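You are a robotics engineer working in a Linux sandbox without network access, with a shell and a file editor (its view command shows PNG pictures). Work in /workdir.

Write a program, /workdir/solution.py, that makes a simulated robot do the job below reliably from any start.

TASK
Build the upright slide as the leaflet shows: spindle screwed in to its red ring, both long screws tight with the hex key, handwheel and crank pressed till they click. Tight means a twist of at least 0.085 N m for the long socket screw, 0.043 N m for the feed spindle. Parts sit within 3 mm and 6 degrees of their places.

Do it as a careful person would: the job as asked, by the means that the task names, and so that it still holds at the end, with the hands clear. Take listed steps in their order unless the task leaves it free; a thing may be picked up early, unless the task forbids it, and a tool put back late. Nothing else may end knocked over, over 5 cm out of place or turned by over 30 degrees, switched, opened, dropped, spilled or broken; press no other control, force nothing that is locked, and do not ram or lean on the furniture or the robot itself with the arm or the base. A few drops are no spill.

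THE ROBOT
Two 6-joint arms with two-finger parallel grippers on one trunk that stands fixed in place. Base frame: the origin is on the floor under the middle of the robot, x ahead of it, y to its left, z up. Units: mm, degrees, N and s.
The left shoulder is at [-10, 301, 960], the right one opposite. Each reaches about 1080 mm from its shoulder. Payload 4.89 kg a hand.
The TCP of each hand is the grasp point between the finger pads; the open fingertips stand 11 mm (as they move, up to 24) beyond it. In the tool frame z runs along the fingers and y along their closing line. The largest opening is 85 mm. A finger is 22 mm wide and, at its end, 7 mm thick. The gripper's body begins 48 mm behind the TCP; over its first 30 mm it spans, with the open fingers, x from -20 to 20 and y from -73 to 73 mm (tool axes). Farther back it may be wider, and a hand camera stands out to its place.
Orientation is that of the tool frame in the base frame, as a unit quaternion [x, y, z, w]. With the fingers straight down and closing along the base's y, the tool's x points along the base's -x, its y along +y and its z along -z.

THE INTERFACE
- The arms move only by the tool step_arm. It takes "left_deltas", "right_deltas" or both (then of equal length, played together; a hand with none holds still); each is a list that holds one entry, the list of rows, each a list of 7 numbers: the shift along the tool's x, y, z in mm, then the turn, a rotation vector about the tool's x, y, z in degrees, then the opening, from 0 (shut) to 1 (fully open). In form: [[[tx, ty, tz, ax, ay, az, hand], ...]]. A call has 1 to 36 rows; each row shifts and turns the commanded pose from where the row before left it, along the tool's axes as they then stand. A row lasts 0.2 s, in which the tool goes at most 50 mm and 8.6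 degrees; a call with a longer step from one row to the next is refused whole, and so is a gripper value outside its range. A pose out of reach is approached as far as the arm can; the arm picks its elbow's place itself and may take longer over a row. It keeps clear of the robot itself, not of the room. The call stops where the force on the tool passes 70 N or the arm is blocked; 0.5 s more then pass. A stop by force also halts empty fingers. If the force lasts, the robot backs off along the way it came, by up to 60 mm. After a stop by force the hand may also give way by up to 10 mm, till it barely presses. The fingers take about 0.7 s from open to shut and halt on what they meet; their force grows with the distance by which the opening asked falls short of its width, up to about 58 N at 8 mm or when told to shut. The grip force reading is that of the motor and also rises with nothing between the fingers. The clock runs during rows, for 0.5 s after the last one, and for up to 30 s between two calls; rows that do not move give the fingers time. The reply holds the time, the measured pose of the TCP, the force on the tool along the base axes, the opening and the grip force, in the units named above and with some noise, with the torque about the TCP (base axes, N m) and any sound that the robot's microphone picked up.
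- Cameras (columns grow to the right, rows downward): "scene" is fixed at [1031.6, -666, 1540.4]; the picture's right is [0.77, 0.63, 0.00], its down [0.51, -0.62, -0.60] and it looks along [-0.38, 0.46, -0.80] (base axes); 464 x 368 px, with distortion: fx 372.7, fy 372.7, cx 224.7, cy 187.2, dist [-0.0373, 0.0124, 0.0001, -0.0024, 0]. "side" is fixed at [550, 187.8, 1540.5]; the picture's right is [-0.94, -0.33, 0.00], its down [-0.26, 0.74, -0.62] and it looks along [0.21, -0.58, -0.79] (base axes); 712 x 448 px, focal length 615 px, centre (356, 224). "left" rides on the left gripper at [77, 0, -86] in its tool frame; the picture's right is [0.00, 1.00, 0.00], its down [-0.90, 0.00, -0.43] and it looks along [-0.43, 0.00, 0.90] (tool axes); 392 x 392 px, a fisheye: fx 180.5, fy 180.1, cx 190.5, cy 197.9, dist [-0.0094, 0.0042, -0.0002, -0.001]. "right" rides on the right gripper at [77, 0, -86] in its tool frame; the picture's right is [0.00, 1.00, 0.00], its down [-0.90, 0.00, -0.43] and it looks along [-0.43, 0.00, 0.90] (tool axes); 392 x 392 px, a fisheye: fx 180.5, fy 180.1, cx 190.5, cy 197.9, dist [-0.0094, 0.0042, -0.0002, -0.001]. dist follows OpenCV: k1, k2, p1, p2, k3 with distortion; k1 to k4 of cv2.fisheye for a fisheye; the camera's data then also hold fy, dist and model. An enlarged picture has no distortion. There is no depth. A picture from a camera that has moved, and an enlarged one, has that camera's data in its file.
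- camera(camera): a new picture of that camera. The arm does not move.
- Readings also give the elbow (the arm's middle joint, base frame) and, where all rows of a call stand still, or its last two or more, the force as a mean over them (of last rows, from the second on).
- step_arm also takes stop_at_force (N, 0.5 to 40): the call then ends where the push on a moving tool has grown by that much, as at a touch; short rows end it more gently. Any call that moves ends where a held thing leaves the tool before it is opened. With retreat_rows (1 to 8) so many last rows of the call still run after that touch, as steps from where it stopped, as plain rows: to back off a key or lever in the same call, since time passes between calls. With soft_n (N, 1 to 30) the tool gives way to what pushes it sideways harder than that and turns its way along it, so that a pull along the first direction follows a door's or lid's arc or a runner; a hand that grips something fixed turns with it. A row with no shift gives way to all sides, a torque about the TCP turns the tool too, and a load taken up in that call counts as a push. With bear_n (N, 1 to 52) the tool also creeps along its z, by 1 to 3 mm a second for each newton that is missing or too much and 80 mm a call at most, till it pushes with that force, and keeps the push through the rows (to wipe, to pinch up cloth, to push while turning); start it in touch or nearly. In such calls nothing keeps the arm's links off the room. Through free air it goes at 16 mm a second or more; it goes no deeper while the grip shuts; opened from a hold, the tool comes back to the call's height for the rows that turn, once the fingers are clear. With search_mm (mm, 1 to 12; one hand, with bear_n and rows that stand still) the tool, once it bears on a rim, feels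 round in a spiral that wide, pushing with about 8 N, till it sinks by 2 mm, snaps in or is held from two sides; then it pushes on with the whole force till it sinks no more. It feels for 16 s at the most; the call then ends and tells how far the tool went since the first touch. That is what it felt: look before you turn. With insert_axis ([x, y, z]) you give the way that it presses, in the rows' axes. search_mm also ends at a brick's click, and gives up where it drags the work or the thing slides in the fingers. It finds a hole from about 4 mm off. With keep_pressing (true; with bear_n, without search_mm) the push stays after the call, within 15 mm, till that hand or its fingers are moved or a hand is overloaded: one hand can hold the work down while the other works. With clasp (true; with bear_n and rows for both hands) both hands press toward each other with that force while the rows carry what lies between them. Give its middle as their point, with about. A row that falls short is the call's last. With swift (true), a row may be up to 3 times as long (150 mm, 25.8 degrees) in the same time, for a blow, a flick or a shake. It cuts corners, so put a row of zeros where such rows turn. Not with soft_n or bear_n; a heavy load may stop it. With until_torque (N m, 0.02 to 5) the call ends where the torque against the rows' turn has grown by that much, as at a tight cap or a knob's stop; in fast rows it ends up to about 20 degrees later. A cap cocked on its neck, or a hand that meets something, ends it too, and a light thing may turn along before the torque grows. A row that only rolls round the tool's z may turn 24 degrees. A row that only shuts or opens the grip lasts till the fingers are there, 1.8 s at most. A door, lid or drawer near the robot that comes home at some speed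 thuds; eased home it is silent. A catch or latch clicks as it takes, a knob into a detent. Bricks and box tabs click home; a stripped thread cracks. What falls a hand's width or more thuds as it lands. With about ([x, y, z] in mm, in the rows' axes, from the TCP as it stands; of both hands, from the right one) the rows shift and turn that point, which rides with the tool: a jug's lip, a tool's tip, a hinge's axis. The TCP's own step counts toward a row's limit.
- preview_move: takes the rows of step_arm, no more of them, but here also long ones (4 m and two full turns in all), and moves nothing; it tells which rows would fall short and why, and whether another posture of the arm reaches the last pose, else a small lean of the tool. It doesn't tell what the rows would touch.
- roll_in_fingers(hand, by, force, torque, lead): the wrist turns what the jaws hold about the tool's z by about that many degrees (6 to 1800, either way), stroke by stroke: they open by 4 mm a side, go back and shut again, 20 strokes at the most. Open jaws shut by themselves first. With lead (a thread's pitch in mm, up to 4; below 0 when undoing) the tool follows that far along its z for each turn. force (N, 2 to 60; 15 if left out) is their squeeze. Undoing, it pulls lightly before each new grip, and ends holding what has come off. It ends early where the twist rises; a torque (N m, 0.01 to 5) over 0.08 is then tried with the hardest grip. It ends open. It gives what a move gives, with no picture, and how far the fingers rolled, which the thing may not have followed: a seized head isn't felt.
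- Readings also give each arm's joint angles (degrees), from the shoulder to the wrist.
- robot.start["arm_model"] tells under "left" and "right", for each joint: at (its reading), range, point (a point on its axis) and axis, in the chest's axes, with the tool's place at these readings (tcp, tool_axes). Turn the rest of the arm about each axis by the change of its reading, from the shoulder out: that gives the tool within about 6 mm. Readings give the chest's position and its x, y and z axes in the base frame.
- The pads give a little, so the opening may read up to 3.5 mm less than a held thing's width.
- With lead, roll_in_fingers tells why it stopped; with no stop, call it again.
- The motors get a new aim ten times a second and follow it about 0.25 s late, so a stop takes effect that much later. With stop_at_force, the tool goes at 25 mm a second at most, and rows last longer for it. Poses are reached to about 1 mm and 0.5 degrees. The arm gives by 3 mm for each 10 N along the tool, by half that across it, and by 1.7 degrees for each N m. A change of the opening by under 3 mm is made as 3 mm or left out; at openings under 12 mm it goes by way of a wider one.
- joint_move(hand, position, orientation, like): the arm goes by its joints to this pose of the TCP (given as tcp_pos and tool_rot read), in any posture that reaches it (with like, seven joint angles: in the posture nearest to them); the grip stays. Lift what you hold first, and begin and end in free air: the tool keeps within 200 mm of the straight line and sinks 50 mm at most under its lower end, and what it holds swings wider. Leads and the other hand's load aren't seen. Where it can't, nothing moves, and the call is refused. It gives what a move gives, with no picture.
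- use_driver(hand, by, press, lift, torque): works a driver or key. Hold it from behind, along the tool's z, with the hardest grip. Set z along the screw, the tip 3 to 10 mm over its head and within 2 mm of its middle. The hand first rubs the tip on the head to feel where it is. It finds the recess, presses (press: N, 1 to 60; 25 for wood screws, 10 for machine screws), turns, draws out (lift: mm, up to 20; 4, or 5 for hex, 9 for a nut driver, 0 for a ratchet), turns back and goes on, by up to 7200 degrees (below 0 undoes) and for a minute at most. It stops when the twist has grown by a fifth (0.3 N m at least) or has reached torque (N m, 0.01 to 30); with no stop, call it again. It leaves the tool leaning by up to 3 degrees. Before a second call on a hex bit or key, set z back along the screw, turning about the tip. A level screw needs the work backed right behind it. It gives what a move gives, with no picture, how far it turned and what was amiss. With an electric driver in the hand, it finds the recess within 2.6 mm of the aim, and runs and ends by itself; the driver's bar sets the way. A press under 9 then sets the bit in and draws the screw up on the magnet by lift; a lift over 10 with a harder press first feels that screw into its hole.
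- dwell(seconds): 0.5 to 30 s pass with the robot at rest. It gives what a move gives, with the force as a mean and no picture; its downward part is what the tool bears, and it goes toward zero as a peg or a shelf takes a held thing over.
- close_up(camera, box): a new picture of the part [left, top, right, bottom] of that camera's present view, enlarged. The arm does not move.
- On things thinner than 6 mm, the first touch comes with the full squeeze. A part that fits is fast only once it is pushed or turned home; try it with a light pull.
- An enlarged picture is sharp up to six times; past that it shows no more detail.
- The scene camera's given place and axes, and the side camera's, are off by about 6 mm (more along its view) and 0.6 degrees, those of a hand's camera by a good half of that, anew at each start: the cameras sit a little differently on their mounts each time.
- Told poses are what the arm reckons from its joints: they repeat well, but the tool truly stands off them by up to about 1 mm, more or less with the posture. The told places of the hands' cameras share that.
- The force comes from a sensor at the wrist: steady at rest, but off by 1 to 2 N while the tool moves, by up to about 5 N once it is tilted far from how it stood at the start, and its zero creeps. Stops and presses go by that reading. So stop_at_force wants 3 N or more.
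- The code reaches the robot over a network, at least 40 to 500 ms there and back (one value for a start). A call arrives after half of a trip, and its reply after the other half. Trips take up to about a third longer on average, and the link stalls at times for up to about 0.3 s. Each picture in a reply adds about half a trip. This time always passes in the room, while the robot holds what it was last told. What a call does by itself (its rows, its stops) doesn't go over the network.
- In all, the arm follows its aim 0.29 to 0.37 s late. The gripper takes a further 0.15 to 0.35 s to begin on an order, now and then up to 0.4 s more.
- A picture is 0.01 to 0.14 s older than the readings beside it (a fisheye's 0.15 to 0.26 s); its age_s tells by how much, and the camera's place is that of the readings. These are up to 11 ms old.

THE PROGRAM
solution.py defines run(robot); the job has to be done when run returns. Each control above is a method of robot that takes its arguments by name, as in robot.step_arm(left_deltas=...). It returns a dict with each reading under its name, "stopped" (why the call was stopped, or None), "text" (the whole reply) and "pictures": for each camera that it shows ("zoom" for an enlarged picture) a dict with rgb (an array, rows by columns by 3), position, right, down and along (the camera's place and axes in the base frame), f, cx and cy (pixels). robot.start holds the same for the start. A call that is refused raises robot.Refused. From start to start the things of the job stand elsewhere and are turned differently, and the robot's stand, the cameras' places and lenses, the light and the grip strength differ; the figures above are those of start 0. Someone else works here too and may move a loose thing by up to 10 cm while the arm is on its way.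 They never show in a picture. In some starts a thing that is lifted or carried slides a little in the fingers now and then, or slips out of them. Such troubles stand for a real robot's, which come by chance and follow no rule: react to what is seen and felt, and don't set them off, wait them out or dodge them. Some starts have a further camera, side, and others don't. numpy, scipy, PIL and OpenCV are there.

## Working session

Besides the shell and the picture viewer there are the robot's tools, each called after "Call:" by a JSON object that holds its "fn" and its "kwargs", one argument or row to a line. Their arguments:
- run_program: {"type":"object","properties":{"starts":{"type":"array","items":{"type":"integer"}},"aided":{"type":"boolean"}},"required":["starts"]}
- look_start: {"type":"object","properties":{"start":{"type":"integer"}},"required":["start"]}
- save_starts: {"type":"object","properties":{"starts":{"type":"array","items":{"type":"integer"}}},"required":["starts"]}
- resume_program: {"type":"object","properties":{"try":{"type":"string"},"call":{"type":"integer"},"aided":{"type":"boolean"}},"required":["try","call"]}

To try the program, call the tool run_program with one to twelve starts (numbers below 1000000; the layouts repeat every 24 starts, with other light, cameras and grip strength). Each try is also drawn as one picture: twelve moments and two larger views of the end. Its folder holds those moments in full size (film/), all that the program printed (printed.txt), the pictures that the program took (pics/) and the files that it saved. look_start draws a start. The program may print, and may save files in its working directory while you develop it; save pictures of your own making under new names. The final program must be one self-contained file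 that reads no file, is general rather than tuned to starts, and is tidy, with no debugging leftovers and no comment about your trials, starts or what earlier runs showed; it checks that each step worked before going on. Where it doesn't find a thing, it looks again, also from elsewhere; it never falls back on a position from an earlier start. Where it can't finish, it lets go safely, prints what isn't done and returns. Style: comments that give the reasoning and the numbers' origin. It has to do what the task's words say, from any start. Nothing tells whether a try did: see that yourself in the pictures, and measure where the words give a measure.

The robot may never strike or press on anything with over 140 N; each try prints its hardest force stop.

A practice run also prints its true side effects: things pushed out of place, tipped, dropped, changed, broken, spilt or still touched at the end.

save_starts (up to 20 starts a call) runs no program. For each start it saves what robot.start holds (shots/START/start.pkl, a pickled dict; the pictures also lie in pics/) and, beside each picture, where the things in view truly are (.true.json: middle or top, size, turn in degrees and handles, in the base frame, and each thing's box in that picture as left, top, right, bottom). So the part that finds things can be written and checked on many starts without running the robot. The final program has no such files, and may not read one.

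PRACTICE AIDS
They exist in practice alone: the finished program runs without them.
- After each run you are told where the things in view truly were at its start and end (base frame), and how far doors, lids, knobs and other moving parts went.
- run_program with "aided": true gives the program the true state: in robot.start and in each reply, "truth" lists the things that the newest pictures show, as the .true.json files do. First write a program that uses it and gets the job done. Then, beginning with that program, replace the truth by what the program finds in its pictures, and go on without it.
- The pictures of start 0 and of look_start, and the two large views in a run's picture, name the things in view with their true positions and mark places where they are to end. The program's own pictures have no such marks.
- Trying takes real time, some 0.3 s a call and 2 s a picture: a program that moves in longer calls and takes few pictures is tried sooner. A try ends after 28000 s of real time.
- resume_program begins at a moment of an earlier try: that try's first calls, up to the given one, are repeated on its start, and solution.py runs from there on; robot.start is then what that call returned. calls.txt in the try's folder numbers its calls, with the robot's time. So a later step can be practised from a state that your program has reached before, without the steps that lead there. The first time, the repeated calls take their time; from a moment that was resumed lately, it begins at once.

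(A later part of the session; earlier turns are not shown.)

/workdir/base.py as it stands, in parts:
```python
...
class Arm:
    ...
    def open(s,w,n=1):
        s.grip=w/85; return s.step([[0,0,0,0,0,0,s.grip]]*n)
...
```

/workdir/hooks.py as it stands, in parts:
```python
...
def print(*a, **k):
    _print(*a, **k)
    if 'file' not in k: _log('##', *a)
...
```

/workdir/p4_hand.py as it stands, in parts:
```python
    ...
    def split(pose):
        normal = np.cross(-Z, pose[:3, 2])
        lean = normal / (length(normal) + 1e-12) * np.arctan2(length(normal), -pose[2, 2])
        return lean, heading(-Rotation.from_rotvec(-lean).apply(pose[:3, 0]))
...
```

```bash
cd /workdir && sed -n 331,812p p6_job.py
```

```text
            if plate in self.loose() and plate is not part:
                poses = [plate.pose @ shift(x * X) for x in BOTH_COLUMNS]
                poses.sort(key=lambda pose: length(pose[:3, 3] - self.hand.shoulder))
                holes += [Hole(pose, plate.shape.high[2], PLATE_HOLE) for pose in poses]
        return holes

    def placing(self, places, lift):
        hand = self.hand
        place = best_placing(hand, hand.held, hand.hold, hand.width, places, lift)
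        if place is None:
            raise Setback(f"no room to put the {hand.held.name} in place")
        return place

    def check_hold(self):
        """Measures the held part; against another background if it doesn't stand out, or after a setback."""
        hand = self.hand
        for spin in (0, 50, -100)[self.tries % 2:]:
            if spin:
                hand.travel(hand.raised(turn(Z, spin, hand.pose[:3, 3]) @ hand.pose, hand.pose[2, 3] + 20))
            if hand.measure_hold():
                return
        hand.is_askew = True
        raise Setback(f"the {hand.held.name} is not to be made out in the fingers")

    def hover(self, place, entry):
        """Brings the held part over a place, and measures it there: it may have slid on the way."""
        hand = self.hand
        for _ in range(3):
            before = hand.hold
            poses = [shift((entry + gap) * Z) @ place @ inverse(before) for gap in (18, 12)]
            hand.travel(next(filter(hand.posture, poses), poses[-1]))
            if not hand.measure_hold(is_at_seat=True):
                self.check_hold()
            elif length((hand.hold - before)[:3, 3]) < 2:
                return
        raise Setback(f"the {hand.held.name} does not stay put in the fingers")

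    def descend(self, goal):
        """Lowers the held part toward a pose until it is felt.

        Over a long way the arm drifts by enough to lean the loose slide, so that is taken in
        stages, each of which brings the gripped spot back into line.
        """
        hand, part = self.hand, self.hand.held
        spot, aside = GRIPS[part.name].spot, 0 * X
        distance = part.position[2] - goal[2, 3]
        stages = int(distance / 30) + 1
        for _ in range(stages):
            if hand.line(shift(aside - distance / stages * Z) @ hand.pose, 1.6, stop_at_force=8, soft_n=3):
                return
            aside = (carry(goal, spot) - carry(part.pose, spot)) * [1, 1, 0]

    def lower_onto(self, place, entry, is_rest=True):
        """Lowers the held part to a place that it starts to enter `entry` higher.

        The hand is sent well below a place where the part should come to rest, so that it is
        felt there.  If it is held up on the way, it is lifted a little and tried slightly aside.
        """
        hand, part = self.hand, self.hand.held
        if part.shape.is_rod:
            self.check_hold()  # while its tip is still clear of the seat
        self.hover(place, entry)
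        height, slack = entry + 1, min(3, 0.7 * entry)
        for nudge in NUDGES:
            hand.settle(shift(nudge + (height + 2) * Z) @ place @ inverse(hand.hold), hand.hold[:3, 3])
            self.descend(shift(nudge - 9 * is_rest * Z) @ place)
            if part.position[2] - place[2, 3] >= slack:
                hand.measure_hold(is_at_seat=True)  # it may have slid, or been turned by a touch on the rim
            height = part.position[2] - place[2, 3]
            if abs(height) < slack:
                return
            if height < 0:
                break
        if part.name in ("spindle", "screw") and height < 10:
            # A thread catches at the first touch, and would bring the whole slide along.
            hand.line(turn(Z, 100, part.position) @ hand.pose)
        hand.rise(entry + 18 - height, step=5)
        raise Setback(f"the {part.name} does not go home")

    def let_go(self, place):
        hand = self.hand
        part, hand.held = hand.held, None
        hand.pause()  # a part that is let go while it still rocks may jump
        hand.set_fingers(min(hand.width + 2 * RELEASE_GAP + 1, FULL_OPENING))
        part.pose = place
        hand.back_off()

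    def set_down(self, places):
        """Puts the held part on the mat, at the first of the places that has room for the hand."""
        hand = self.hand
        place = next((place for place in places if best_placing(
            hand, hand.held, hand.hold, hand.width, [place], HOVER) is not None), None)
        if place is None:
            raise Setback(f"no room to put the {hand.held.name} down")
        hand.travel(shift(18 * Z) @ place @ inverse(hand.hold))
        hand.measure_hold()
        hand.settle(shift(10 * Z) @ place @ inverse(hand.hold), within=1)
        if not hand.lower(20, force=6, step=1.6):
            raise Setback("the mat was not felt")
        self.let_go(place)

    def stand(self, part, options):
        """Stands a part in a hole: the first of the options (hole, spins) that the hand can manage."""
        hand = self.hand
        for hole, spins in options:
            places = [lean @ hole.pose @ turn(Z, spin) for lean in (np.eye(4), self.tipping(hole)) for spin in spins]
            lift = hole.depth + 12
            if hand.held is not part:
                if part.hole and not any(self.plans(part, places, lift)):
                    continue
                self.fetch(part, places, lift)
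            place = best_placing(hand, part, hand.hold, hand.width, places, lift)
            if place is not None:
                mouth = Thing(hole.mouth, hole.pose @ shift(hole.depth * Z))
                place = self.aim([mouth], place @ inverse(hand.hold)) @ place
                self.origin = place, hole  # if it slips now, that is where it is likely to land
                self.lower_onto(place, hole.depth)
                part.hole = hole
                return self.let_go(place)
        raise Setback(f"no hole to stand the {part.name} in")

    def return_key(self):
        """Puts the key back as it stood at first, unless it is there."""
        key, home = self.key, self.bench.holes["key"][0]
        if key.hole is not home or length(rotation_between(key.pose, home.pose)) > 20:
            self.stand(key, [(home, [0])])

    def shed(self):
        """Lays the held part on the mat by feel, from a height at which it clears all else."""
        hand, part = self.hand, self.hand.held
        places = self.free_places(part)
        if not places:
            raise Setback(f"no room to put the {part.name} down")
        spot = max((place[:3, 3] for place in places), key=lambda spot: self.bench.room(spot, [part]))
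        hand.rise(self.bench.height + 300 - hand.pose[2, 3], stop_at_force=10)
        hand.travel(tool_pose(spot * [1, 1, 0] + hand.pose[2, 3] * Z, heading(spot - hand.shoulder)))
        hand.lower(hand.pose[2, 3] - self.bench.height, force=5)
        self.let_go(part.pose)
        self.lose(part)

    def put_away(self):
        """Frees the hand of what it holds."""
        part = self.hand.held
        if part is None:
            return
        if self.hand.is_askew:
            self.shed()
        elif part is self.key:
            self.return_key()
        elif part.name in RACK_HOLES:
            self.stand(part, [(hole, EVERY_SPIN) for hole in self.bench.free_holes(part.name)])
        else:
            self.set_down(self.free_places(part))


# ---------------------------------------------------------------------------------------- job

# Where a part goes on the foot: its x, the height of its underside when home and when it first
# meets its seat, the faces to aim by with their x and height, and the ways it may be turned.
Seat = namedtuple("Seat", "kind x home entry marks spins", defaults=[EVERY_SPIN])
COLUMN_TOPS = [(COLUMN_TOP, x, 112) for x in BOTH_COLUMNS]
COLUMN_SEATS = [Seat("column", x, 12, 22, [(FOOT_HOLE, x, 22)]) for x in BOTH_COLUMNS]
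RING_SEATS = [Seat("buffer ring", x, 22, 112, [(COLUMN_TOP, x, 112)]) for x in BOTH_COLUMNS]
TABLE_SEAT = Seat("table", 0, 30, 112, COLUMN_TOPS, [0])
SPINDLE_SEAT = Seat("spindle", 0, 70, 72, [(NUT_MOUTH, 0, 72)])
THRUST_SEAT = Seat("thrust ring", 0, 104.5, 146, COLUMN_TOPS)
PLATE_SEAT = Seat("head plate", 0, 108, 146, COLUMN_TOPS, [0, 180])
SCREW_SEATS = [Seat("screw", x, 12, 124, [(PLATE_HOLE, x, 124)]) for x in BOTH_COLUMNS]
COLLAR_SEAT = Seat("collar", 0, 124, 146, [(SPINDLE_TOP, 0, 146)])
WHEEL_SEAT = Seat("handwheel", 0, 138.2, 146, [(COLLAR_TOP, 0, 136)], [0])
CRANK_SEAT = Seat("crank", CRANK_OFFSET, 146, 153, [(CRANK_HOLE, CRANK_OFFSET, 153)])
FINISHED_SLIDE = Shape().solid((-58, 58), (-38, 38), (0, 22)).solid((-44, 44), (-32, 32), (0, 160))
RING_FALL = 24  # the palm would meet the column's top 18 mm before a buffer ring is down
# Threads: the way down to the stop, the pitch, and a twist of about twice what counts as tight.
SPINDLE_TRAVEL, SPINDLE_PITCH, SPINDLE_TWIST = 9.0, 1.5, 0.1
SCREW_TRAVEL, SCREW_PITCH, SCREW_TWIST, SOCKET_DEPTH = 6.0, 1.0, 0.15, 4.0
STROKE_START, STROKE = 160, 300  # five flats of the hexagon, so the key fits again where it began
PRESS_FORCES = (25, 38, 50)  # push fits take up to 45 N
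ATTEMPTS = 6


class Job(Handler):
    """The steps of the leaflet."""

    def has_room(self):
        """Whether the hand can fit the table, lift the screws in and turn the key where the foot stands."""
        hand, pose = self.hand, self.foot.pose
        obstacles = hand.obstacles(ignore=[self.foot])

        def is_clear(x, z, yaws, room):
            tools = (pose @ tool_pose((x, 0, z), yaw) for yaw in yaws)
            return (hand.clearance(tool, obstacles, 68, None, room, ARM_MARGIN + 8) >= room for tool in tools)

        yaws = heading(pose[:3, 3] - hand.shoulder) - heading(pose[:3, 0]) + np.arange(-150, 151, 60)
        return (all(all(is_clear(x, 230, yaws, 15)) and sum(is_clear(x, 310, yaws, 15)) > 3 for x in BOTH_COLUMNS)
                and any(is_clear(0, 73, (0, 180), 5)))

    def has_spare_room(self):
        """Whether the foot has room even if it is set down a little off its place."""
        return all(suppose(self.foot, self.has_room, pose=shift(3 * way) @ self.foot.pose) for way in (X, -X, Y, -Y))

    def ready_foot(self):
        self.put_away()
        self.return_key()
        for _ in range(4):
            self.inspect(self.foot)
            if self.has_room():
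                # The foot is labelled on both sides, so the slots may as well face the robot.
                if self.foot.pose[:3, 1] @ (self.foot.position - self.hand.shoulder) < 0:
                    self.foot.pose = self.foot.pose @ turn(Z, 180)
                self.built = [self.foot]
                return
            self.relocate(self.foot, self.has_spare_room)
        raise Setback("no room round the foot")

    def lay_out(self):
        """Brings round the parts that the arm could not get at past the finished slide."""
        def is_open(part):
            return suppose(self.foot, lambda: any(self.any_grasps(part)), shape=FINISHED_SLIDE)

        self.put_away()
        for part in itertools.filterfalse(is_open, self.loose()):
            self.inspect(part)
            self.move(part, functools.partial(is_open, part))

    def bring(self, seat, fall=0):
        """Fetches a part and holds it on its seat, or `fall` above; returns it and its place."""
        hand, entry = self.hand, seat.entry - seat.home - fall

        def places():
            return [self.foot.pose @ upright([seat.x, 0, seat.home + fall], spin) for spin in seat.spins]

        # Where trying again has not helped, a new grasp may.
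        if hand.held is None or hand.held.name != seat.kind or self.tries in (2, 4):
            self.put_away()
            self.return_key()
            self.fetch(next(part for part in self.named(seat.kind) if part not in self.built), places(), entry + 12)
        part, like = hand.held, self.placing(places(), entry + 12) @ inverse(hand.hold)
        self.track_foot(like)
        marks = [Thing(shape, self.foot.pose @ shift([x, 0, z])) for shape, x, z in seat.marks]
        place = self.aim(marks, like) @ self.placing(places(), entry + 12)
        home = shift(-fall * Z) @ place
        try:
            self.lower_onto(place, entry, is_rest=not fall)
        except Dropped:
            part.pose = home
            if not self.is_seated(part):
                raise
        self.built.append(part)
        return part, home

    def fit(self, seat, fall=0):
        """Fits a part; one that could not be felt home is looked at afterward."""
        part, home = self.bring(seat, fall)
        if self.hand.held:
            self.let_go(home)
        if fall and not self.is_seated(part):
            self.built.remove(part)
            raise Dropped(part)

    def is_seated(self, part):
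        """Whether a picture of the slide shows the part where it should be."""
        picture = self.look_at_foot()
        if part.name == "buffer ring":  # half hidden by its column, but unmistakably red
            return picture.likeness(COLOURS[part.name], around(carry(part.pose, 8 * Z), 20)).max() > 0.4
        return match(picture.behind(self.built), part, flat_play(part.position, 1)).quality > 0.75

    def screw_in_spindle(self):
        """Rolls the spindle in by hand until its red ring stops it, and feels that it is down."""
        hand, spindle = self.hand, self.built[-1]
        if hand.held is spindle and length(carry(hand.hold, [0 * Z, 70 * Z])[:, :2]).max() > 1.5:
            self.let_go(spindle.pose)  # the wrist has to roll about the spindle's own axis
        if hand.held is not spindle:
            self.track_foot()
            self.close_round(spindle)
        hand.held = None
        for _ in range(5):
            stopped = hand.call("roll_in_fingers", hand=hand.name, by=1800, force=20,
                                torque=SPINDLE_TWIST, lead=SPINDLE_PITCH)
            if stopped:
                break
        hand.opening = hand.width
        hand.back_off()
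        spindle.pose = self.foot.pose @ shift((SPINDLE_SEAT.home - SPINDLE_TRAVEL) * Z)
        proud = hand.touch(carry(spindle.pose, spindle.shape.high * Z))
        hand.rise(15)
        if not stopped or "twist" not in stopped or proud > HEIGHT_SLACK:
            spindle.pose = shift(max(proud, 0) * Z) @ spindle.pose
            raise Setback("the spindle is not down to its ring")

    def close_round(self, part):
        """Puts the open fingers round a fitted part."""
        hand = self.hand
        grasp = next(grasps(hand, part, [0], GRIPS[part.name].ways), None)
        if grasp is None:
            raise Setback(f"no room for the fingers round the {part.name}")
        hand.travel(shift(HOVER * Z) @ grasp.pose)
        hand.set_fingers(grasp.opening)
        hand.settle(shift(HOVER * Z) @ grasp.pose)
        if hand.lower(HOVER, force=6, step=2.5):
            hand.rise(HOVER)
            raise Setback(f"the fingers met something above the {part.name}")

    def tighten(self, seat):
        """Brings the key over a screw and drives it down."""
        hand, key = self.hand, self.key
        spot = carry(self.foot.pose, seat.x * X)
        screw = min(self.named("screw"), key=lambda screw: length(screw.position - spot))

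        def head():
            return carry(screw.pose, screw.shape.high * Z)

        if hand.held is not key:
            self.put_away()
            self.fetch(key, [upright(head(), spin) for spin in EVERY_SPIN], 18)
        self.track_foot()
        like = self.stroke_start(head())
        screw.pose = self.aim([Thing(SCREW_HEAD, shift(head()))], like) @ screw.pose
        self.check_hold()  # here, since the black tip would not show against the black plate
        if length(hand.hold[:2, 2]) > np.radians(3):
            self.put_away()
            raise Setback("the key has turned in the fingers")
        hand.travel(shift(18 * Z) @ self.stroke_start(head()))
        hand.measure_hold(is_at_seat=True)
        try:
            self.drive(screw, self.foot.position[2] + seat.home - SCREW_TRAVEL)
        except Dropped:
            pose = moved_to(key.pose, head() - SOCKET_DEPTH * Z)
            self.origin = pose, Hole(pose, SOCKET_DEPTH, SCREW_HEAD)  # it may well stand in the socket
            raise

    def stroke_start(self, tip):
        """The tool's pose with the key's tip at this point and the wrist wound back for a stroke."""
        hand = self.hand
        pose = tool_pose(tip, heading(tip - hand.shoulder))
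        for _ in range(3):
            pose = shift(tip - carry(pose, hand.hold[:3, 3])) @ pose
            posture = hand.posture(pose)
            if posture is None:
                raise Setback("the screw is out of reach")
            pose = pose @ turn(Z, posture[0] - STROKE_START)
        return shift(tip - carry(pose, hand.hold[:3, 3])) @ pose

    def drive(self, screw, bottom):
        """Turns a screw stroke by stroke until the twist rises with the screw at height `bottom`.

        The socket's countersink centres a tip that comes within 1 mm.  There the key takes the
        screw along by friction, and drops in as soon as their flats line up.  A stroke in which
        the key does not sink has missed the countersink, and the next is tried a little aside.
        """
        hand, key = self.hand, self.hand.held
        aim = tip = carry(screw.pose, screw.shape.high * Z)
        nudges = iter(NUDGES[1:])
        for _ in range(24):
            hand.settle(self.stroke_start(tip + 4 * Z), hand.hold[:3, 3], within=0.5)
            hand.lower(18, force=4, step=1.5, soft_n=1.5)
            start, idle = key.position, hand.reading("torque")[2]
            stopped = hand.roll(STROKE, about=hand.hold[:3, 3].tolist(), bear_n=6, soft_n=2,
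                                until_torque=0.7 * SCREW_TWIST)
            sunk = start[2] - key.position[2]
            is_tight = stopped and self.pull_tight(bottom + screw.shape.high[2], idle)
            if is_tight or sunk > 0.45:
                left = (screw.position[2] - bottom) * (not is_tight) - STROKE / 360 * SCREW_PITCH
                screw.pose = shift((bottom + max(left, 0) - screw.position[2]) * Z) @ screw.pose
            top = max(screw.position[2] + screw.shape.high[2], key.position[2] + SOCKET_DEPTH)
            self.draw_key(top)
            if is_tight:
                return
            nudge = 0 * X if sunk > 0.45 else next(nudges, None)
            if nudge is None:
                break
            tip = (start if sunk > 0.45 else aim + 1.7 * nudge) * [1, 1, 0] + top * Z
            hand.roll(hand.side * hand.reading("joint angles")[-1] - STROKE_START)
        raise Setback("the screw does not come tight")

    def pull_tight(self, top, idle):
        """After a stroke has been stopped: whether the screw's head is down at `top` and bears the twist."""
        hand = self.hand
        hand.measure_hold(is_at_seat=True)
        is_tight = False
        if hand.held.position[2] + SOCKET_DEPTH - top < HEIGHT_SLACK:
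            # A stop slackens the twist, so it is built up again and read at rest.
            for _ in range(5):
                hand.roll(6, rest=3)
                is_tight = hand.reading("torque")[2] - idle > SCREW_TWIST
                if is_tight:
                    break
        hand.roll(-5)  # under twist the key might bind in the socket and lift the slide
        return is_tight

    def draw_key(self, top):
        """Lifts the key's tip clear of a screw's head, however far the key slides in the fingers."""
        hand = self.hand
        for _ in range(4):
            lacking = top + 4 - hand.held.position[2]
            if lacking < 1.5:
                return
            # The push has wound the arm up by 3 mm, which the lift has to make good as well.
            hand.play([[0, 0, -(lacking + 3) / 2, 0, 0, 0]] * 2)
            hand.measure_hold(is_at_seat=True)

    def press(self):
        """Presses the part last fitted with shut fingertips, harder and harder until it clicks."""
        hand, part = self.hand, self.built[-1]
        hand.touch(carry(part.pose, part.shape.high * Z))
        hand.sounds.clear()
        for force in PRESS_FORCES:
            hand.play([np.zeros(6)] * 10, bear_n=force)
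            if hand.sounds:
                break
        hand.back_off()
        if not hand.sounds:
            raise Setback(f"the {part.name} did not click")
        part.pose = shift(-1.2 * Z) @ part.pose

    def clear_hands(self):
        self.put_away()
        self.return_key()
        self.hand.travel(self.hand.raised(self.hand.pose, self.bench.height + 300))

    def give_up(self):
        """Puts down what is held, if need be right below the hand, and takes the hand away."""
        hand = self.hand
        self.lost.clear()
        if hand is None or self.attempt(self.clear_hands):
            return
        with contextlib.suppress(Setback):
            if hand.held is not None:
                hand.lower(hand.pose[2, 3] - self.bench.height, force=6)
                self.let_go(hand.held.pose)
            hand.rise(100, stop_at_force=10)

    def steps(self):
        do = functools.partial
        return [("finding the bench", self.find_bench),
                ("setting out the foot", self.ready_foot),
                ("laying the parts out", self.lay_out),
                *[("fitting a column", do(self.fit, seat)) for seat in COLUMN_SEATS],
                *[("fitting a buffer ring", do(self.fit, seat, RING_FALL)) for seat in RING_SEATS],
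                ("fitting the table", do(self.fit, TABLE_SEAT)),
                ("starting the spindle", do(self.bring, SPINDLE_SEAT)),
                ("screwing the spindle in", self.screw_in_spindle),
                ("fitting the thrust ring", do(self.fit, THRUST_SEAT)),
                ("fitting the head plate", do(self.fit, PLATE_SEAT)),
                *[("putting a screw in", do(self.fit, seat)) for seat in SCREW_SEATS],
                *[("tightening a screw", do(self.tighten, seat)) for seat in SCREW_SEATS],
                ("putting the key back", self.return_key),
                ("fitting the collar", do(self.fit, COLLAR_SEAT)),
                ("fitting the handwheel", do(self.fit, WHEEL_SEAT)),
                ("pressing the handwheel home", self.press),
                ("fitting the crank", do(self.fit, CRANK_SEAT)),
                ("pressing the crank home", self.press),
                ("clearing the hands", self.clear_hands)]

    def attempt(self, step):
        """Tries a step until it works; False if it never does."""
        for self.tries in range(ATTEMPTS):
            try:
                if self.hand and self.hand.is_askew:
                    self.put_away()
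                if self.lost:
                    self.survey()
                step()
                return True
            except Setback as trouble:
                print(f"  setback: {trouble}")
                self.setbacks += 1
                if isinstance(trouble, Dropped):
                    # It is looked for where it came from first, and then all over the mat.
                    trouble.part.pose, trouble.part.hole = self.origin
        return False


def run(robot):
    job = Job(robot)
    steps = job.steps()
    for number, (name, step) in enumerate(steps):
        if not job.attempt(step):
            job.give_up()
            print("Not done:", "; ".join(name for name, _ in steps[number:]))
            return
    print("The upright slide is built.")
```

```bash
cd /workdir && cat hooks.py && cat hooks_drop.py && cat build.sh && cat stats.py && cat ed.py
```

```text
# ---- development hooks (never part of the final program)
import pickle as _pk, time as _time, traceback as _tb, sys as _sys
_LOG = open('log.txt', 'w'); _N = [0]; _R = {}; _KEEP = []
np.set_printoptions(precision=2, suppress=True, linewidth=220)
def _log(*a):
    print(f"[{_R.get('t', 0):6.1f}|{_R.get('n', 0):3d}]", *a, file=_LOG); _LOG.flush()
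_print = print
def print(*a, **k):
    _print(*a, **k)
    if 'file' not in k: _log('##', *a)
class _Robot:
    def __init__(s, r): s._r = r; s.start = r.start; s.Refused = r.Refused
    def __getattr__(s, name):
        def f(**k):
            r = getattr(s._r, name)(**k); _R['n'] = _R.get('n', 0) + 1; _R['t'] = r.get('time', _R.get('t', 0))
            if r.get('truth'): _R['truth'] = r['truth']
            h = _R.get('hand')
            if h and name not in ('close_up', 'camera') and (set(k) - {h + '_deltas'} or r['stopped'] or 'heard' in r['text']):
                _log('   ', name, {a: b for a, b in k.items() if 'deltas' not in a and a != 'hand'}, r[h + '_tcp_pos'], 'F', r[h + '_ft_force'], 'T', r[h + '_torque'], 'w', r[h + '_gripper_width'], (r['stopped'] or '')[:70],
                     *[l for l in r['text'].split('\n') if not l.startswith(('left', 'right', 'time', 'chest', 'stopped'))])
            return r
        return f
def _truth(p):
    T = [t for t in _R.get('truth', []) if 'centre' in t]
    if not T: return ''
    t = min(T, key=lambda t: length(np.array(t['centre']) - p))
    return f"truth {t['name']} {np.array(t['centre']) - p} tilt {t.get('tilt')}" if length(np.array(t['centre']) - p) < 15 else ''
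_match = match
def match(picture, thing, plays):
    m = _match(picture, thing, plays); who = _sys._getframe(1).f_code.co_name
    if who == 'match_held': return m
    if who == '<genexpr>' or who == 'match_lying':
        f = _sys._getframe(1)
        while f.f_code.co_name in ('<genexpr>', 'match_lying'): f = f.f_back
        who = f.f_code.co_name
    if who in ('recognise', 'sight'): return m
    _record(picture, thing, plays, m, who); return m
_match_held = match_held
def match_held(picture, part, spot, free):
    m = _match_held(picture, part, spot, free); _record(picture, part, [], m, 'hold' if free else 'seat'); return m
def _record(picture, thing, plays, m, who):
    _N[0] += 1; name = thing.name or 'face'
    _log(f"  match{_N[0]} {who} {name} q{m.quality:.2f}", m.amounts, m.pose[:3, 3], _truth(Thing(thing.shape, m.pose).middle) if thing.name else '')
    try:
        was = thing.pose; thing.pose = m.pose; o = Outline(picture, thing, [Play(X, 1)], np.zeros(1)); thing.pose = was
        im = (255 * (np.asarray(picture.lens['rgb']) / 255.) ** 0.7).astype(np.uint8)
        if len(o.points):
            px, n, _ = o.at(np.zeros(1))
            for p, st in zip(px, picture.edge_strength(px, n, 1)): cv2.circle(im, tuple(int(v) for v in np.round(p)), 0, (255, 255, 0) if st > 0.25 else (255, 0, 255), -1)
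        cv2.putText(im, f"{_N[0]} {who} {name} {m.quality:.2f}", (3, 14), 0, 0.5, (255, 255, 255))
        cv2.imwrite(f'm{_N[0]:03d}.jpg', im[..., ::-1], [1, 92])
        sh = lambda s: next((k for k, v in SHAPES.items() if v is s), None) or vars(s)
        _pk.dump(dict(who=who, lens=picture.lens, pose=picture.pose, tool=picture.tool, name=thing.name, shape=vars(thing.shape), start=was, found=m.pose, plays=[tuple(p) for p in plays],
                      blockers=[(vars(b.shape), b.pose) for b in picture.blockers if b is not thing]), open(f'm{_N[0]:03d}.pkl', 'wb'))
    except Exception: _log(_tb.format_exc())
    return m
def _wrap(cls, name, show=lambda s, a, r: r):
    old = getattr(cls, name)
    def new(s, *a, **k):
        if cls is Job and s.hand: _R['hand'] = s.hand.name
        t = _time.process_time()
        try: r = old(s, *a, **k)
        except Setback as e: _log(name, 'RAISED', e); raise
        _log(name, show(s, a, r), f'cpu {_time.process_time() - t:.1f}'); return r
    setattr(cls, name, new)
def _p(T): return None if T is None else f"{T[:3, 3]} z{T[:3, 2]} yaw {heading(-T[:3, 0]):.0f}"
_wrap(Job, 'pick', lambda s, a, r: (a[0].name, _p(a[1].pose), a[1].opening, 'w', s.hand.width, 'hold', _p(s.hand.hold)))
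_wrap(Job, 'survey', lambda s, a, r: [(p.name, p.middle.round().tolist()) for p in s.bench.parts if not p.hole and p not in s.built])
_wrap(Job, 'lower_onto', lambda s, a, r: ('miss', s.hand.held.position - a[0][:3, 3]))
_wrap(Hand, 'touch'); _wrap(Job, 'relocate', lambda s, a, r: (a[0].name, a[0].middle)); _wrap(Job, 'stand', lambda s, a, r: (a[0].name, a[0].middle))
_wrap(Job, 'attempt', lambda s, a, r: ('=======', getattr(a[0], 'func', a[0]).__name__, [x[:2] for x in getattr(a[0], 'args', ())[:1]], r))
_wrap(Job, 'pull_tight'); _wrap(Job, 'shed')
_wrap(Hand, 'calibrate', lambda s, a, r: ((inverse(NOMINAL_MOUNT) @ s.mount)[:3, 3], rotation_between(NOMINAL_MOUNT, s.mount), r[0, 2] - 104))
_wrap(Hand, 'measure_hold', lambda s, a, r: (r, _p(s.hold)))
_wrap(Hand, 'look', lambda s, a, r: f"tilt {np.degrees(np.arccos((r.eye - a[0])[2] / length(r.eye - a[0]))):.0f} dist {length(r.eye - a[0]):.0f} f {r.lens['f']:.0f}")
_settle, _follow = Hand.settle, Hand.follow
def _s(s, goal, point=(0, 0, 0), **k):
    out = []
    def note(): out.append(f"{carry(goal, point) - carry(s.pose, point)} {length(rotation_between(s.pose, goal)):.2f}")
    def f(*a, **kw): r = _follow(s, *a, **kw); note(); return r
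    note(); s.follow = f
    try: _settle(s, goal, point, **k)
    finally: del s.follow; _log('  settle', *out)
Hand.settle = _s
_run = run
def run(robot):
    try: _run(_Robot(robot))
    except Exception: _log(_tb.format_exc()); raise

# ---- forced drops (development only)
import random as _rnd
_D = dict(left=None, done=set(), rng=None)
_KINDS = None  # all
_pick0 = Job.pick
def _pick(s, part, grasp):
    _pick0(s, part, grasp)
    if _D['rng'] is None: _D['rng'] = _rnd.Random(int(1000 * sum(s.robot.start['pictures']['scene']['position'])))
    rng = _D['rng']; _D['left'] = None
    if id(part) not in _D['done'] and part.name != 'foot' and (not _KINDS or part.name in _KINDS) and rng.random() < _P:
        _D['left'] = rng.choice([1, 1, 2, 2, 3, 3, 4, 5, 6]); _D['done'].add(id(part))
Job.pick = _pick
_P = 0.5
_play0 = Hand.play
def _play(s, rows, **o):
    if _D['left'] and s.held is not None and not o and max(length(np.array(r[:3], float)) for r in rows) > 9:
        _D['left'] -= 1
        if not _D['left']:
            moving = [r for r in rows if np.any(r)]; k = _D['rng'].randrange(min(len(moving), 30)); part = s.held; w = s.width
            out = [[*map(float, r), 0.0] for r in moving[:k]] + [[*map(float, r), min(1, (w + 9) / 85)] for r in (moving[k:k + 3] + [np.zeros(6)] * 3)[:3]] + [[0] * 6 + [0.0]] * 2
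            s.reply = s.robot.step_arm(**{s.name + '_deltas': [out]}); _log('@@ FORCED DROP', part.name, s.pose[:3, 3])
            return _play0(s, [np.zeros(6)] * 2)
    return _play0(s, rows, **o)
Hand.play = _play
_survey0 = Job.survey
def _survey(s):
    try: _survey0(s)
    except Setback:
        if s.tries >= 3: _log('@@ giving up early'); raise SystemExit
        raise
#!/bin/bash
cd /workdir; cat p1_shapes.py p2_vision.py p3_bench.py p4_hand.py p5_grasp.py p6_job.py "$@" > solution.py; python3 -m py_compile solution.py
import re,sys,glob,collections,numpy as np
D=collections.defaultdict(list)
for run in sys.argv[1:]:
    for l in open(run+'/log.txt'):
        m=re.search(r'match(\d+) (\w+) (.+?) q([\d.]+) ',l)
        if not m: continue
        t=re.search(r'truth [a-z ]+\[([^\]]*)\]',l); e=np.array(t.group(1).split(),float) if t else None
        D[m.group(2),m.group(3)].append((float(m.group(4)),None if e is None else np.hypot(*e[:2]),run[-11:].replace('_start',':')+'#'+m.group(1)))
for k in sorted(D):
    v=sorted(D[k],key=lambda x:x[0]); e=[x for x in v if x[1] is not None]; worst=max(e,key=lambda x:x[1]) if e else None
    print(*k,len(v),'q',*[f'{x[0]:.2f}' for x in v[:3]],'med',f'{v[len(v)//2][0]:.2f}',v[0][2],*(['| err med %.1f max %.1f'%(np.median([x[1] for x in e]),worst[1]),worst[2],'q%.2f'%worst[0]] if e else []))
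def sub(f,a,b,n=1):
    s=open(f).read(); assert s.count(a)>=1,(f,a); open(f,'w').write(s.replace(a,b) if n==0 else s.replace(a,b,n))
def between(f,a,b,new):
    s=open(f).read(); i=s.index(a); j=s.index(b,i+1) if b else len(s); open(f,'w').write(s[:i]+new+s[j:])
```

```bash
cd /workdir && grep -n "" runs/040_start148/log.txt | sed -n '/tightening/,$p' | cut -c1-210 | head -120
```

```text
(no output)
```

```bash
cd /workdir && for r in 040_start148 040_start155; do echo == $r; n=$(grep -n "pick ('key'" runs/$r/log.txt | tail -1 | cut -d: -f1); grep -n "pick ('key'" runs/$r/log.txt | cut -c1-200; done; grep -h -A70 "pick ('key'" runs/040_start148/log.txt | grep -v settle | cut -c1-230 | head -90
```

```text
== 040_start148
246:[ 915.1|392] pick ('key', '[825.88 -22.32 846.93] z[ 0.01 -0.   -1.  ] yaw 180', 82, 'w', 68.0, 'hold', '[ -0.01   0.   101.84] z[-0.  0. -1.] yaw 90') cpu 0.1
== 040_start155
295:[1203.4|485] pick ('key', '[874.96 -20.88 844.86] z[-0. -0. -1.] yaw 180', 82, 'w', 68.0, 'hold', '[  0.4    0.   102.71] z[-0. -0. -1.] yaw 90') cpu 0.1
[ 915.1|392] pick ('key', '[825.88 -22.32 846.93] z[ 0.01 -0.   -1.  ] yaw 180', 82, 'w', 68.0, 'hold', '[ -0.01   0.   101.84] z[-0.  0. -1.] yaw 90') cpu 0.1
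[ 919.3|395] look tilt 0 dist 373 f 687 cpu 0.2
[ 919.3|395]   match57 find_again foot q0.99 [ 0.01 -0.97  1.76] [ 870.82 -297.69  741.56] truth slide foot [ 0.18 -1.31 -1.56] tilt 0
[ 922.3|397] look tilt 0 dist 140 f 832 cpu 0.2
[ 922.3|397]   match58 aim face q0.89 [ 0.92 -0.44] [ 892.86 -288.15  877.56] 
[ 922.3|398]   match59 hold key q0.93 [ 0.24  0.04 -0.06  0.19  0.08  3.61] [ 822.31 -258.73  825.45] truth blue hex key [-0.05 -0.41 -0.85] tilt 1
[ 922.3|398] measure_hold (True, '[  0.4   -0.15 105.45] z[-0.01  0.   -1.  ] yaw 90') cpu 0.4
[ 926.4|401]   match60 seat key q0.91 [0.] [ 893.02 -288.86  895.45] truth blue hex key [ 0.24 -0.3  -0.85] tilt 1
[ 926.4|401] measure_hold (True, '[  0.4   -0.15 105.45] z[-0.01  0.   -1.  ] yaw 90') cpu 0.2
[ 932.6|404]     step_arm {'stop_at_force': 4, 'soft_n': 1.5} [891.8, -287.5, 980.9] F [0.2, -0.1, -0.1] T [0.05, 0.14, 0.03] w 68.0 stopped in row 8 (right hand): the force on the tool changed by as muc
[ 936.4|405]     step_arm {'about': [0.4027325623305842, -0.14661658814791068, 105.45163097555292], 'bear_n': 6, 'soft_n': 2, 'until_torque': 0.105} [891.9, -288.1, 977.7] F [0.1, -0.1, 5.4] T [0.09, 0.2, 0.03] w 68.0 
[ 937.6|407]   match61 seat key q0.83 [0.03] [ 891.72 -288.32  880.82] truth blue hex key [ 0.3   0.3  -0.22] tilt 0
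[ 937.6|407] measure_hold (True, '[  0.4   -0.15 105.49] z[-0.01  0.   -1.  ] yaw 90') cpu 0.1
[ 945.9|410]     step_arm {'stop_at_force': 4, 'soft_n': 1.5} [891.8, -287.3, 977.7] F [0.6, -0.7, 0.1] T [0.1, 0.07, 0.03] w 68.0 stopped in row 10 (right hand): the force on the tool changed by as mu
[ 949.7|411]     step_arm {'about': [0.4027325623305842, -0.14661658814782186, 105.48603655286081], 'bear_n': 6, 'soft_n': 2, 'until_torque': 0.105} [891.9, -288.1, 977.0] F [0.0, -0.1, 5.3] T [0.04, 0.2, 0.01] w 68.0 
[ 950.9|413]   match62 seat key q0.84 [-0.06] [ 891.85 -288.59  879.97] truth blue hex key [ 0.08  0.59 -0.37] tilt 0
[ 950.9|413] measure_hold (True, '[  0.4   -0.15 105.43] z[-0.01  0.   -1.  ] yaw 90') cpu 0.1
[ 958.3|416]     step_arm {'stop_at_force': 4, 'soft_n': 1.5} [892.1, -287.6, 981.9] F [0.9, 0.2, 0.5] T [0.03, 0.04, 0.03] w 68.0 stopped in row 6 (right hand): the force on the tool changed by as muc
[ 962.1|417]     step_arm {'about': [0.4027325623306979, -0.14661658814804923, 105.42885629303942], 'bear_n': 6, 'soft_n': 2, 'until_torque': 0.105} [891.8, -288.3, 981.2] F [0.7, -1.3, 4.8] T [-0.02, 0.15, 0.02] w 68.0 
[ 963.3|419]   match63 seat key q0.85 [5.21] [ 891.93 -286.78  878.87] truth blue hex key [ 0.15  0.68 -0.27] tilt 0
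[ 963.3|419] measure_hold (True, '[  0.37  -0.1  110.63] z[-0.01  0.   -1.  ] yaw 90') cpu 0.1
[ 965.0|421]   match64 seat key q0.83 [-0.06] [ 891.85 -286.61  885.85] truth blue hex key [ 0.19  0.49 -0.24] tilt 0
[ 965.0|421] measure_hold (True, '[  0.37  -0.1  110.57] z[-0.01  0.   -1.  ] yaw 90') cpu 0.1
[ 973.8|424]     step_arm {'stop_at_force': 4, 'soft_n': 1.5} [892.4, -287.4, 981.0] F [0.2, 0.1, 0.1] T [-0.04, 0.14, 0.03] w 68.0 stopped in row 13 (right hand): the force on the tool changed by as mu
[ 977.6|425]     step_arm {'about': [0.37301921644376534, -0.0973263106302511, 110.57096759737203], 'bear_n': 6, 'soft_n': 2, 'until_torque': 0.105} [892.9, -288.2, 980.1] F [-0.9, -0.5, 4.9] T [-0.02, 0.15, 0.01] w 68.0 
[ 978.8|427]   match65 seat key q0.82 [-0.03] [ 892.84 -287.43  878.36] truth blue hex key [0.38 0.02 0.24] tilt 0
[ 978.8|427] measure_hold (True, '[  0.37  -0.1  110.54] z[-0.01  0.   -1.  ] yaw 90') cpu 0.1
[ 984.2|429]     step_arm {'stop_at_force': 4, 'soft_n': 1.5} [892.5, -288.1, 986.3] F [0.2, -0.5, 0.1] T [0.04, 0.16, 0.02] w 68.0 stopped in row 5 (right hand): the force on the tool changed by as muc
[ 988.0|430]     step_arm {'about': [0.3730192164439359, -0.0973263106302511, 110.54126030781845], 'bear_n': 6, 'soft_n': 2, 'until_torque': 0.105} [892.6, -288.6, 985.4] F [-0.3, 0.5, 5.1] T [-0.04, 0.09, 0.03] w 68.0 
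[ 989.2|432]   match66 seat key q0.84 [6.23] [ 891.98 -287.52  876.44] truth blue hex key [-0.11  0.11  0.17] tilt 0
[ 989.2|432] measure_hold (True, '[  0.38  -0.05 116.77] z[-0.01  0.   -1.  ] yaw 90') cpu 0.1
[ 990.7|434]   match67 seat key q0.84 [0.] [ 892.21 -287.89  886.24] truth blue hex key [ 0.67  0.5  -0.63] tilt 0
[ 990.7|434] measure_hold (True, '[  0.38  -0.05 116.77] z[-0.01  0.   -1.  ] yaw 90') cpu 0.1
[1000.0|437]     step_arm {'stop_at_force': 4, 'soft_n': 1.5} [891.9, -288.6, 985.8] F [0.6, -0.2, 0.7] T [0.12, 0.01, 0.02] w 68.0 stopped in row 13 (right hand): the force on the tool changed by as mu
[1003.8|438]     step_arm {'about': [0.3810759826543517, -0.049134252166254555, 116.77119390622101], 'bear_n': 6, 'soft_n': 2, 'until_torque': 0.105} [892.9, -289.3, 984.8] F [-0.3, 0.1, 4.7] T [0.02, 0.14, 0.01] w 68.0 
[1005.0|440]   match68 seat key q0.84 [-0.02] [ 892.03 -287.8   876.06] truth blue hex key [-0.28  0.63 -0.45] tilt 1
[1005.0|440] measure_hold (True, '[  0.38  -0.05 116.75] z[-0.01  0.   -1.  ] yaw 90') cpu 0.2
[1013.2|443]     step_arm {'stop_at_force': 4, 'soft_n': 1.5} [891.7, -287.6, 985.0] F [0.8, -0.3, 0.1] T [0.02, 0.18, 0.04] w 68.0 stopped in row 9 (right hand): the force on the tool changed by as muc
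[1016.9|444]     step_arm {'about': [0.3810759826543517, -0.04913425216636824, 116.75036825324912], 'bear_n': 6, 'soft_n': 2, 'until_torque': 0.105} [891.6, -288.9, 984.2] F [0.2, 0.1, 4.6] T [0.05, 0.13, 0.04] w 68.0 
[1018.2|446]   match69 seat key q0.82 [-0.02] [ 892.08 -287.93  874.87] truth blue hex key [ 0.19  0.52 -0.27] tilt 0
[1018.2|446] measure_hold (True, '[  0.38  -0.05 116.73] z[-0.01  0.   -1.  ] yaw 90') cpu 0.1
[1020.9|447]     step_arm {} [891.9, -288.1, 991.6] F [1.1, 0.0, -0.4] T [0.02, 0.15, 0.01] w 0.0 stopped in row 6 (right hand): the held thing left the tool; the comma heard: thud
[1020.9|447] ##   setback: the key left the fingers
[1024.4|449] look tilt 0 dist 160 f 540 cpu 0.2
[1024.4|449]   match70 inspect key q0.30 [ 0.61 -1.85  7.33] [ 892.61 -288.21  867.75] 
[1024.4|449] ##   setback: the key is not where it was
[1029.6|452] look tilt 0 dist 320 f 291 cpu 0.2
[1032.2|454] look tilt 0 dist 320 f 395 cpu 0.2
[1036.0|456] look tilt 0 dist 320 f 417 cpu 0.2
[1038.6|458] look tilt 0 dist 319 f 417 cpu 0.2
[1041.1|460] look tilt 0 dist 321 f 420 cpu 0.2
[1043.5|462] look tilt 0 dist 320 f 417 cpu 0.2
[1046.2|464] look tilt 0 dist 320 f 416 cpu 0.2
[1048.6|466] look tilt 0 dist 320 f 416 cpu 0.2
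[1051.0|468] look tilt 0 dist 321 f 416 cpu 0.2
[1061.6|471] look tilt 0 dist 320 f 421 cpu 0.3
[1064.1|473] look tilt 0 dist 320 f 422 cpu 0.2
[1066.7|475] look tilt 0 dist 320 f 417 cpu 0.2
[1066.7|475] survey [('handwheel', [903.0, -447.0, 750.0]), ('collar', [899.0, -130.0, 747.0]), ('crank', [760.0, -186.0, 748.0])] cpu 5.0
[1072.5|477] look tilt 0 dist 159 f 725 cpu 0.2
[1072.5|477]   match71 inspect key q0.29 [-0.05 -0.27  3.18] [ 892.75 -288.16  867.73] 
[1072.5|477] ##   setback: the key is not where it was
[1077.6|480] look tilt 0 dist 319 f 417 cpu 0.2
[1080.1|482] look tilt 0 dist 320 f 416 cpu 0.2
```

```bash
cd /workdir && cat > keyslides.py <<'E'
import re,sys,glob
for run in sys.argv[1:]:
    out=[];on=False;last=None
    for l in open(run+'/log.txt'):
        m=re.search(r"pick \('([a-z ]+)'.*'hold', '\[([^\]]*)\]",l)
        if m:
            on=m.group(1)=='key'
            if on: last=float(m.group(2).split()[2]); out.append('|')
        if on:
            m=re.search(r"measure_hold \(True, '\[([^\]]*)\]",l)
            if m:
                z=float(m.group(1).split()[2]); out.append(f'{z-last:.0f}' if abs(z-last)>1 else '.'); last=z
            if 'left the fingers' in l and '##' in l: out.append('DROP'); on=False
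    print(run[5:],' '.join(out))
E
python3 keyslides.py runs/030_* runs/038_* runs/040_*; ls runs | tail -30 | tr '\n' ' '
```

```text
030_start73 | . . . . . .
030_start75 | . . -10 . . . | . . | . .
030_start81 | . . . . . .
030_start82 | . . . . . .
030_start84 | . . | 5 . | . . 7 . 10 .
030_start87 | 6 . | . .
038_start105 | 5 . . . 3 . . . . . . . . . . 3 . . . . . . . . . .
038_start106 | . . . . . . . . . . . . . . . . . . . . . . .
038_start108 | . .
038_start111 | . 7 . | . . | . 3 . . . . . 3 . . . . . . . . . . . . . . .
038_start117 | . . . . . . . . . . . . . . . . . . . . . . . . | . . | . .
038_start99 | . . . . . . . . . . . . . 4 . . . . . 2 . . . | . . | . .
040_start144 | . . . . . . . . . . . . . . . . . . . . . .
040_start146 | . . . . . . . . . . . . . . . . . . . . . . . .
040_start148 | 4 . . . 5 . . 6 . . . DROP
040_start149 | . . . . . . . . . . . . . . . . . . . . . .
040_start150 | . . . . . . . . -2 4 . . . . . . . . . . . 8 .
040_start151 | . . . . . . . . . . . . . . . . . . . . . .
040_start152 
040_start155 | . . . 8 . . . . . 4 . DROP
040_start156 | . . | . . | . . . . . . . . . . . . . . . . . . . . . .
040_start157 | . . . . . . . . . . . . . . . . . . . . . . .
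040_start162 | . . . . . . . . . . . . . . . . . . . . . . . . . . . . . . .
040_start163 | . . . . . . . . . . . . . . . . . . . . . . . . . . . .
032_start87 033_start87 034_start87 035_start87 036_start87 037_start87 038_start105 038_start106 038_start108 038_start111 038_start117 038_start99 039_start120 039_start125 039_start133 039_start134 039_start136 039_start140 040_start144 040_start146 040_start148 040_start149 040_start150 040_start151 040_start152 040_start155 040_start156 040_start157 040_start162 040_start163 
```

```bash
cd /workdir && grep -h "##" runs/030_*/log.txt runs/038_*/log.txt runs/040_*/log.txt | sed 's/.*##//' | sort | uniq -c | sort -rn
```

```text
     18  The upright slide is built.
     11    setback: no hole to stand the key in
      9    setback: the key is not where it was
      8    setback: the seat is not to be seen
      8    setback: the screw does not go home
      7    setback: no place from which to look
      6    setback: the buffer ring is out of reach
      4    setback: the fingers did not close on the buffer ring
      4    setback: the buffer ring is not where it was
      3    setback: the table is not where it was
      3    setback: the head plate is not where it was
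      3    setback: the collar left the fingers
      2    setback: the key left the fingers
      2    setback: the fingers did not close on the table
      2    setback: the collar is out of reach
      2    setback: the collar is not where it was
      1  Not done: tightening a screw; tightening a screw; putting the key back; fitting the collar; fitting the handwheel; pressing the handwheel home; fitting the crank; pressing the crank home; clearing the hands
      1  Not done: tightening a screw; putting the key back; fitting the collar; fitting the handwheel; pressing the handwheel home; fitting the crank; pressing the crank home; clearing the hands
      1  Not done: putting a screw in; tightening a screw; tightening a screw; putting the key back; fitting the collar; fitting the handwheel; pressing the handwheel home; fitting the crank; pressing the crank home; clearing the hands
      1  Not done: fitting the thrust ring; fitting the head plate; putting a screw in; putting a screw in; tightening a screw; tightening a screw; putting the key back; fitting the collar; fitting the handwheel; pressing the handwheel home; fitting the crank; pressing the crank home; clearing the hands
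      1  Not done: fitting a buffer ring; fitting the table; starting the spindle; screwing the spindle in; fitting the thrust ring; fitting the head plate; putting a screw in; putting a screw in; tightening a screw; tightening a screw; putting the key back; fitting the collar; fitting the handwheel; pressing the handwheel home; fitting the crank; pressing the crank home; clearing the hands
      1    setback: the table has turned in the fingers
      1    setback: the spindle left the fingers
      1    setback: the screw left the fingers
      1    setback: the screw does not come tight
      1    setback: the head plate left the fingers
      1    setback: the foot was not where it had been
      1    setback: the fingers met something above the head plate
      1    setback: the fingers did not close on the head plate
      1    setback: the fingers did not close on the collar
      1    setback: the crank left the fingers
      1    setback: the crank is not where it was
      1    setback: the buffer ring left the fingers
      1    setback: no way to take hold of the key
```

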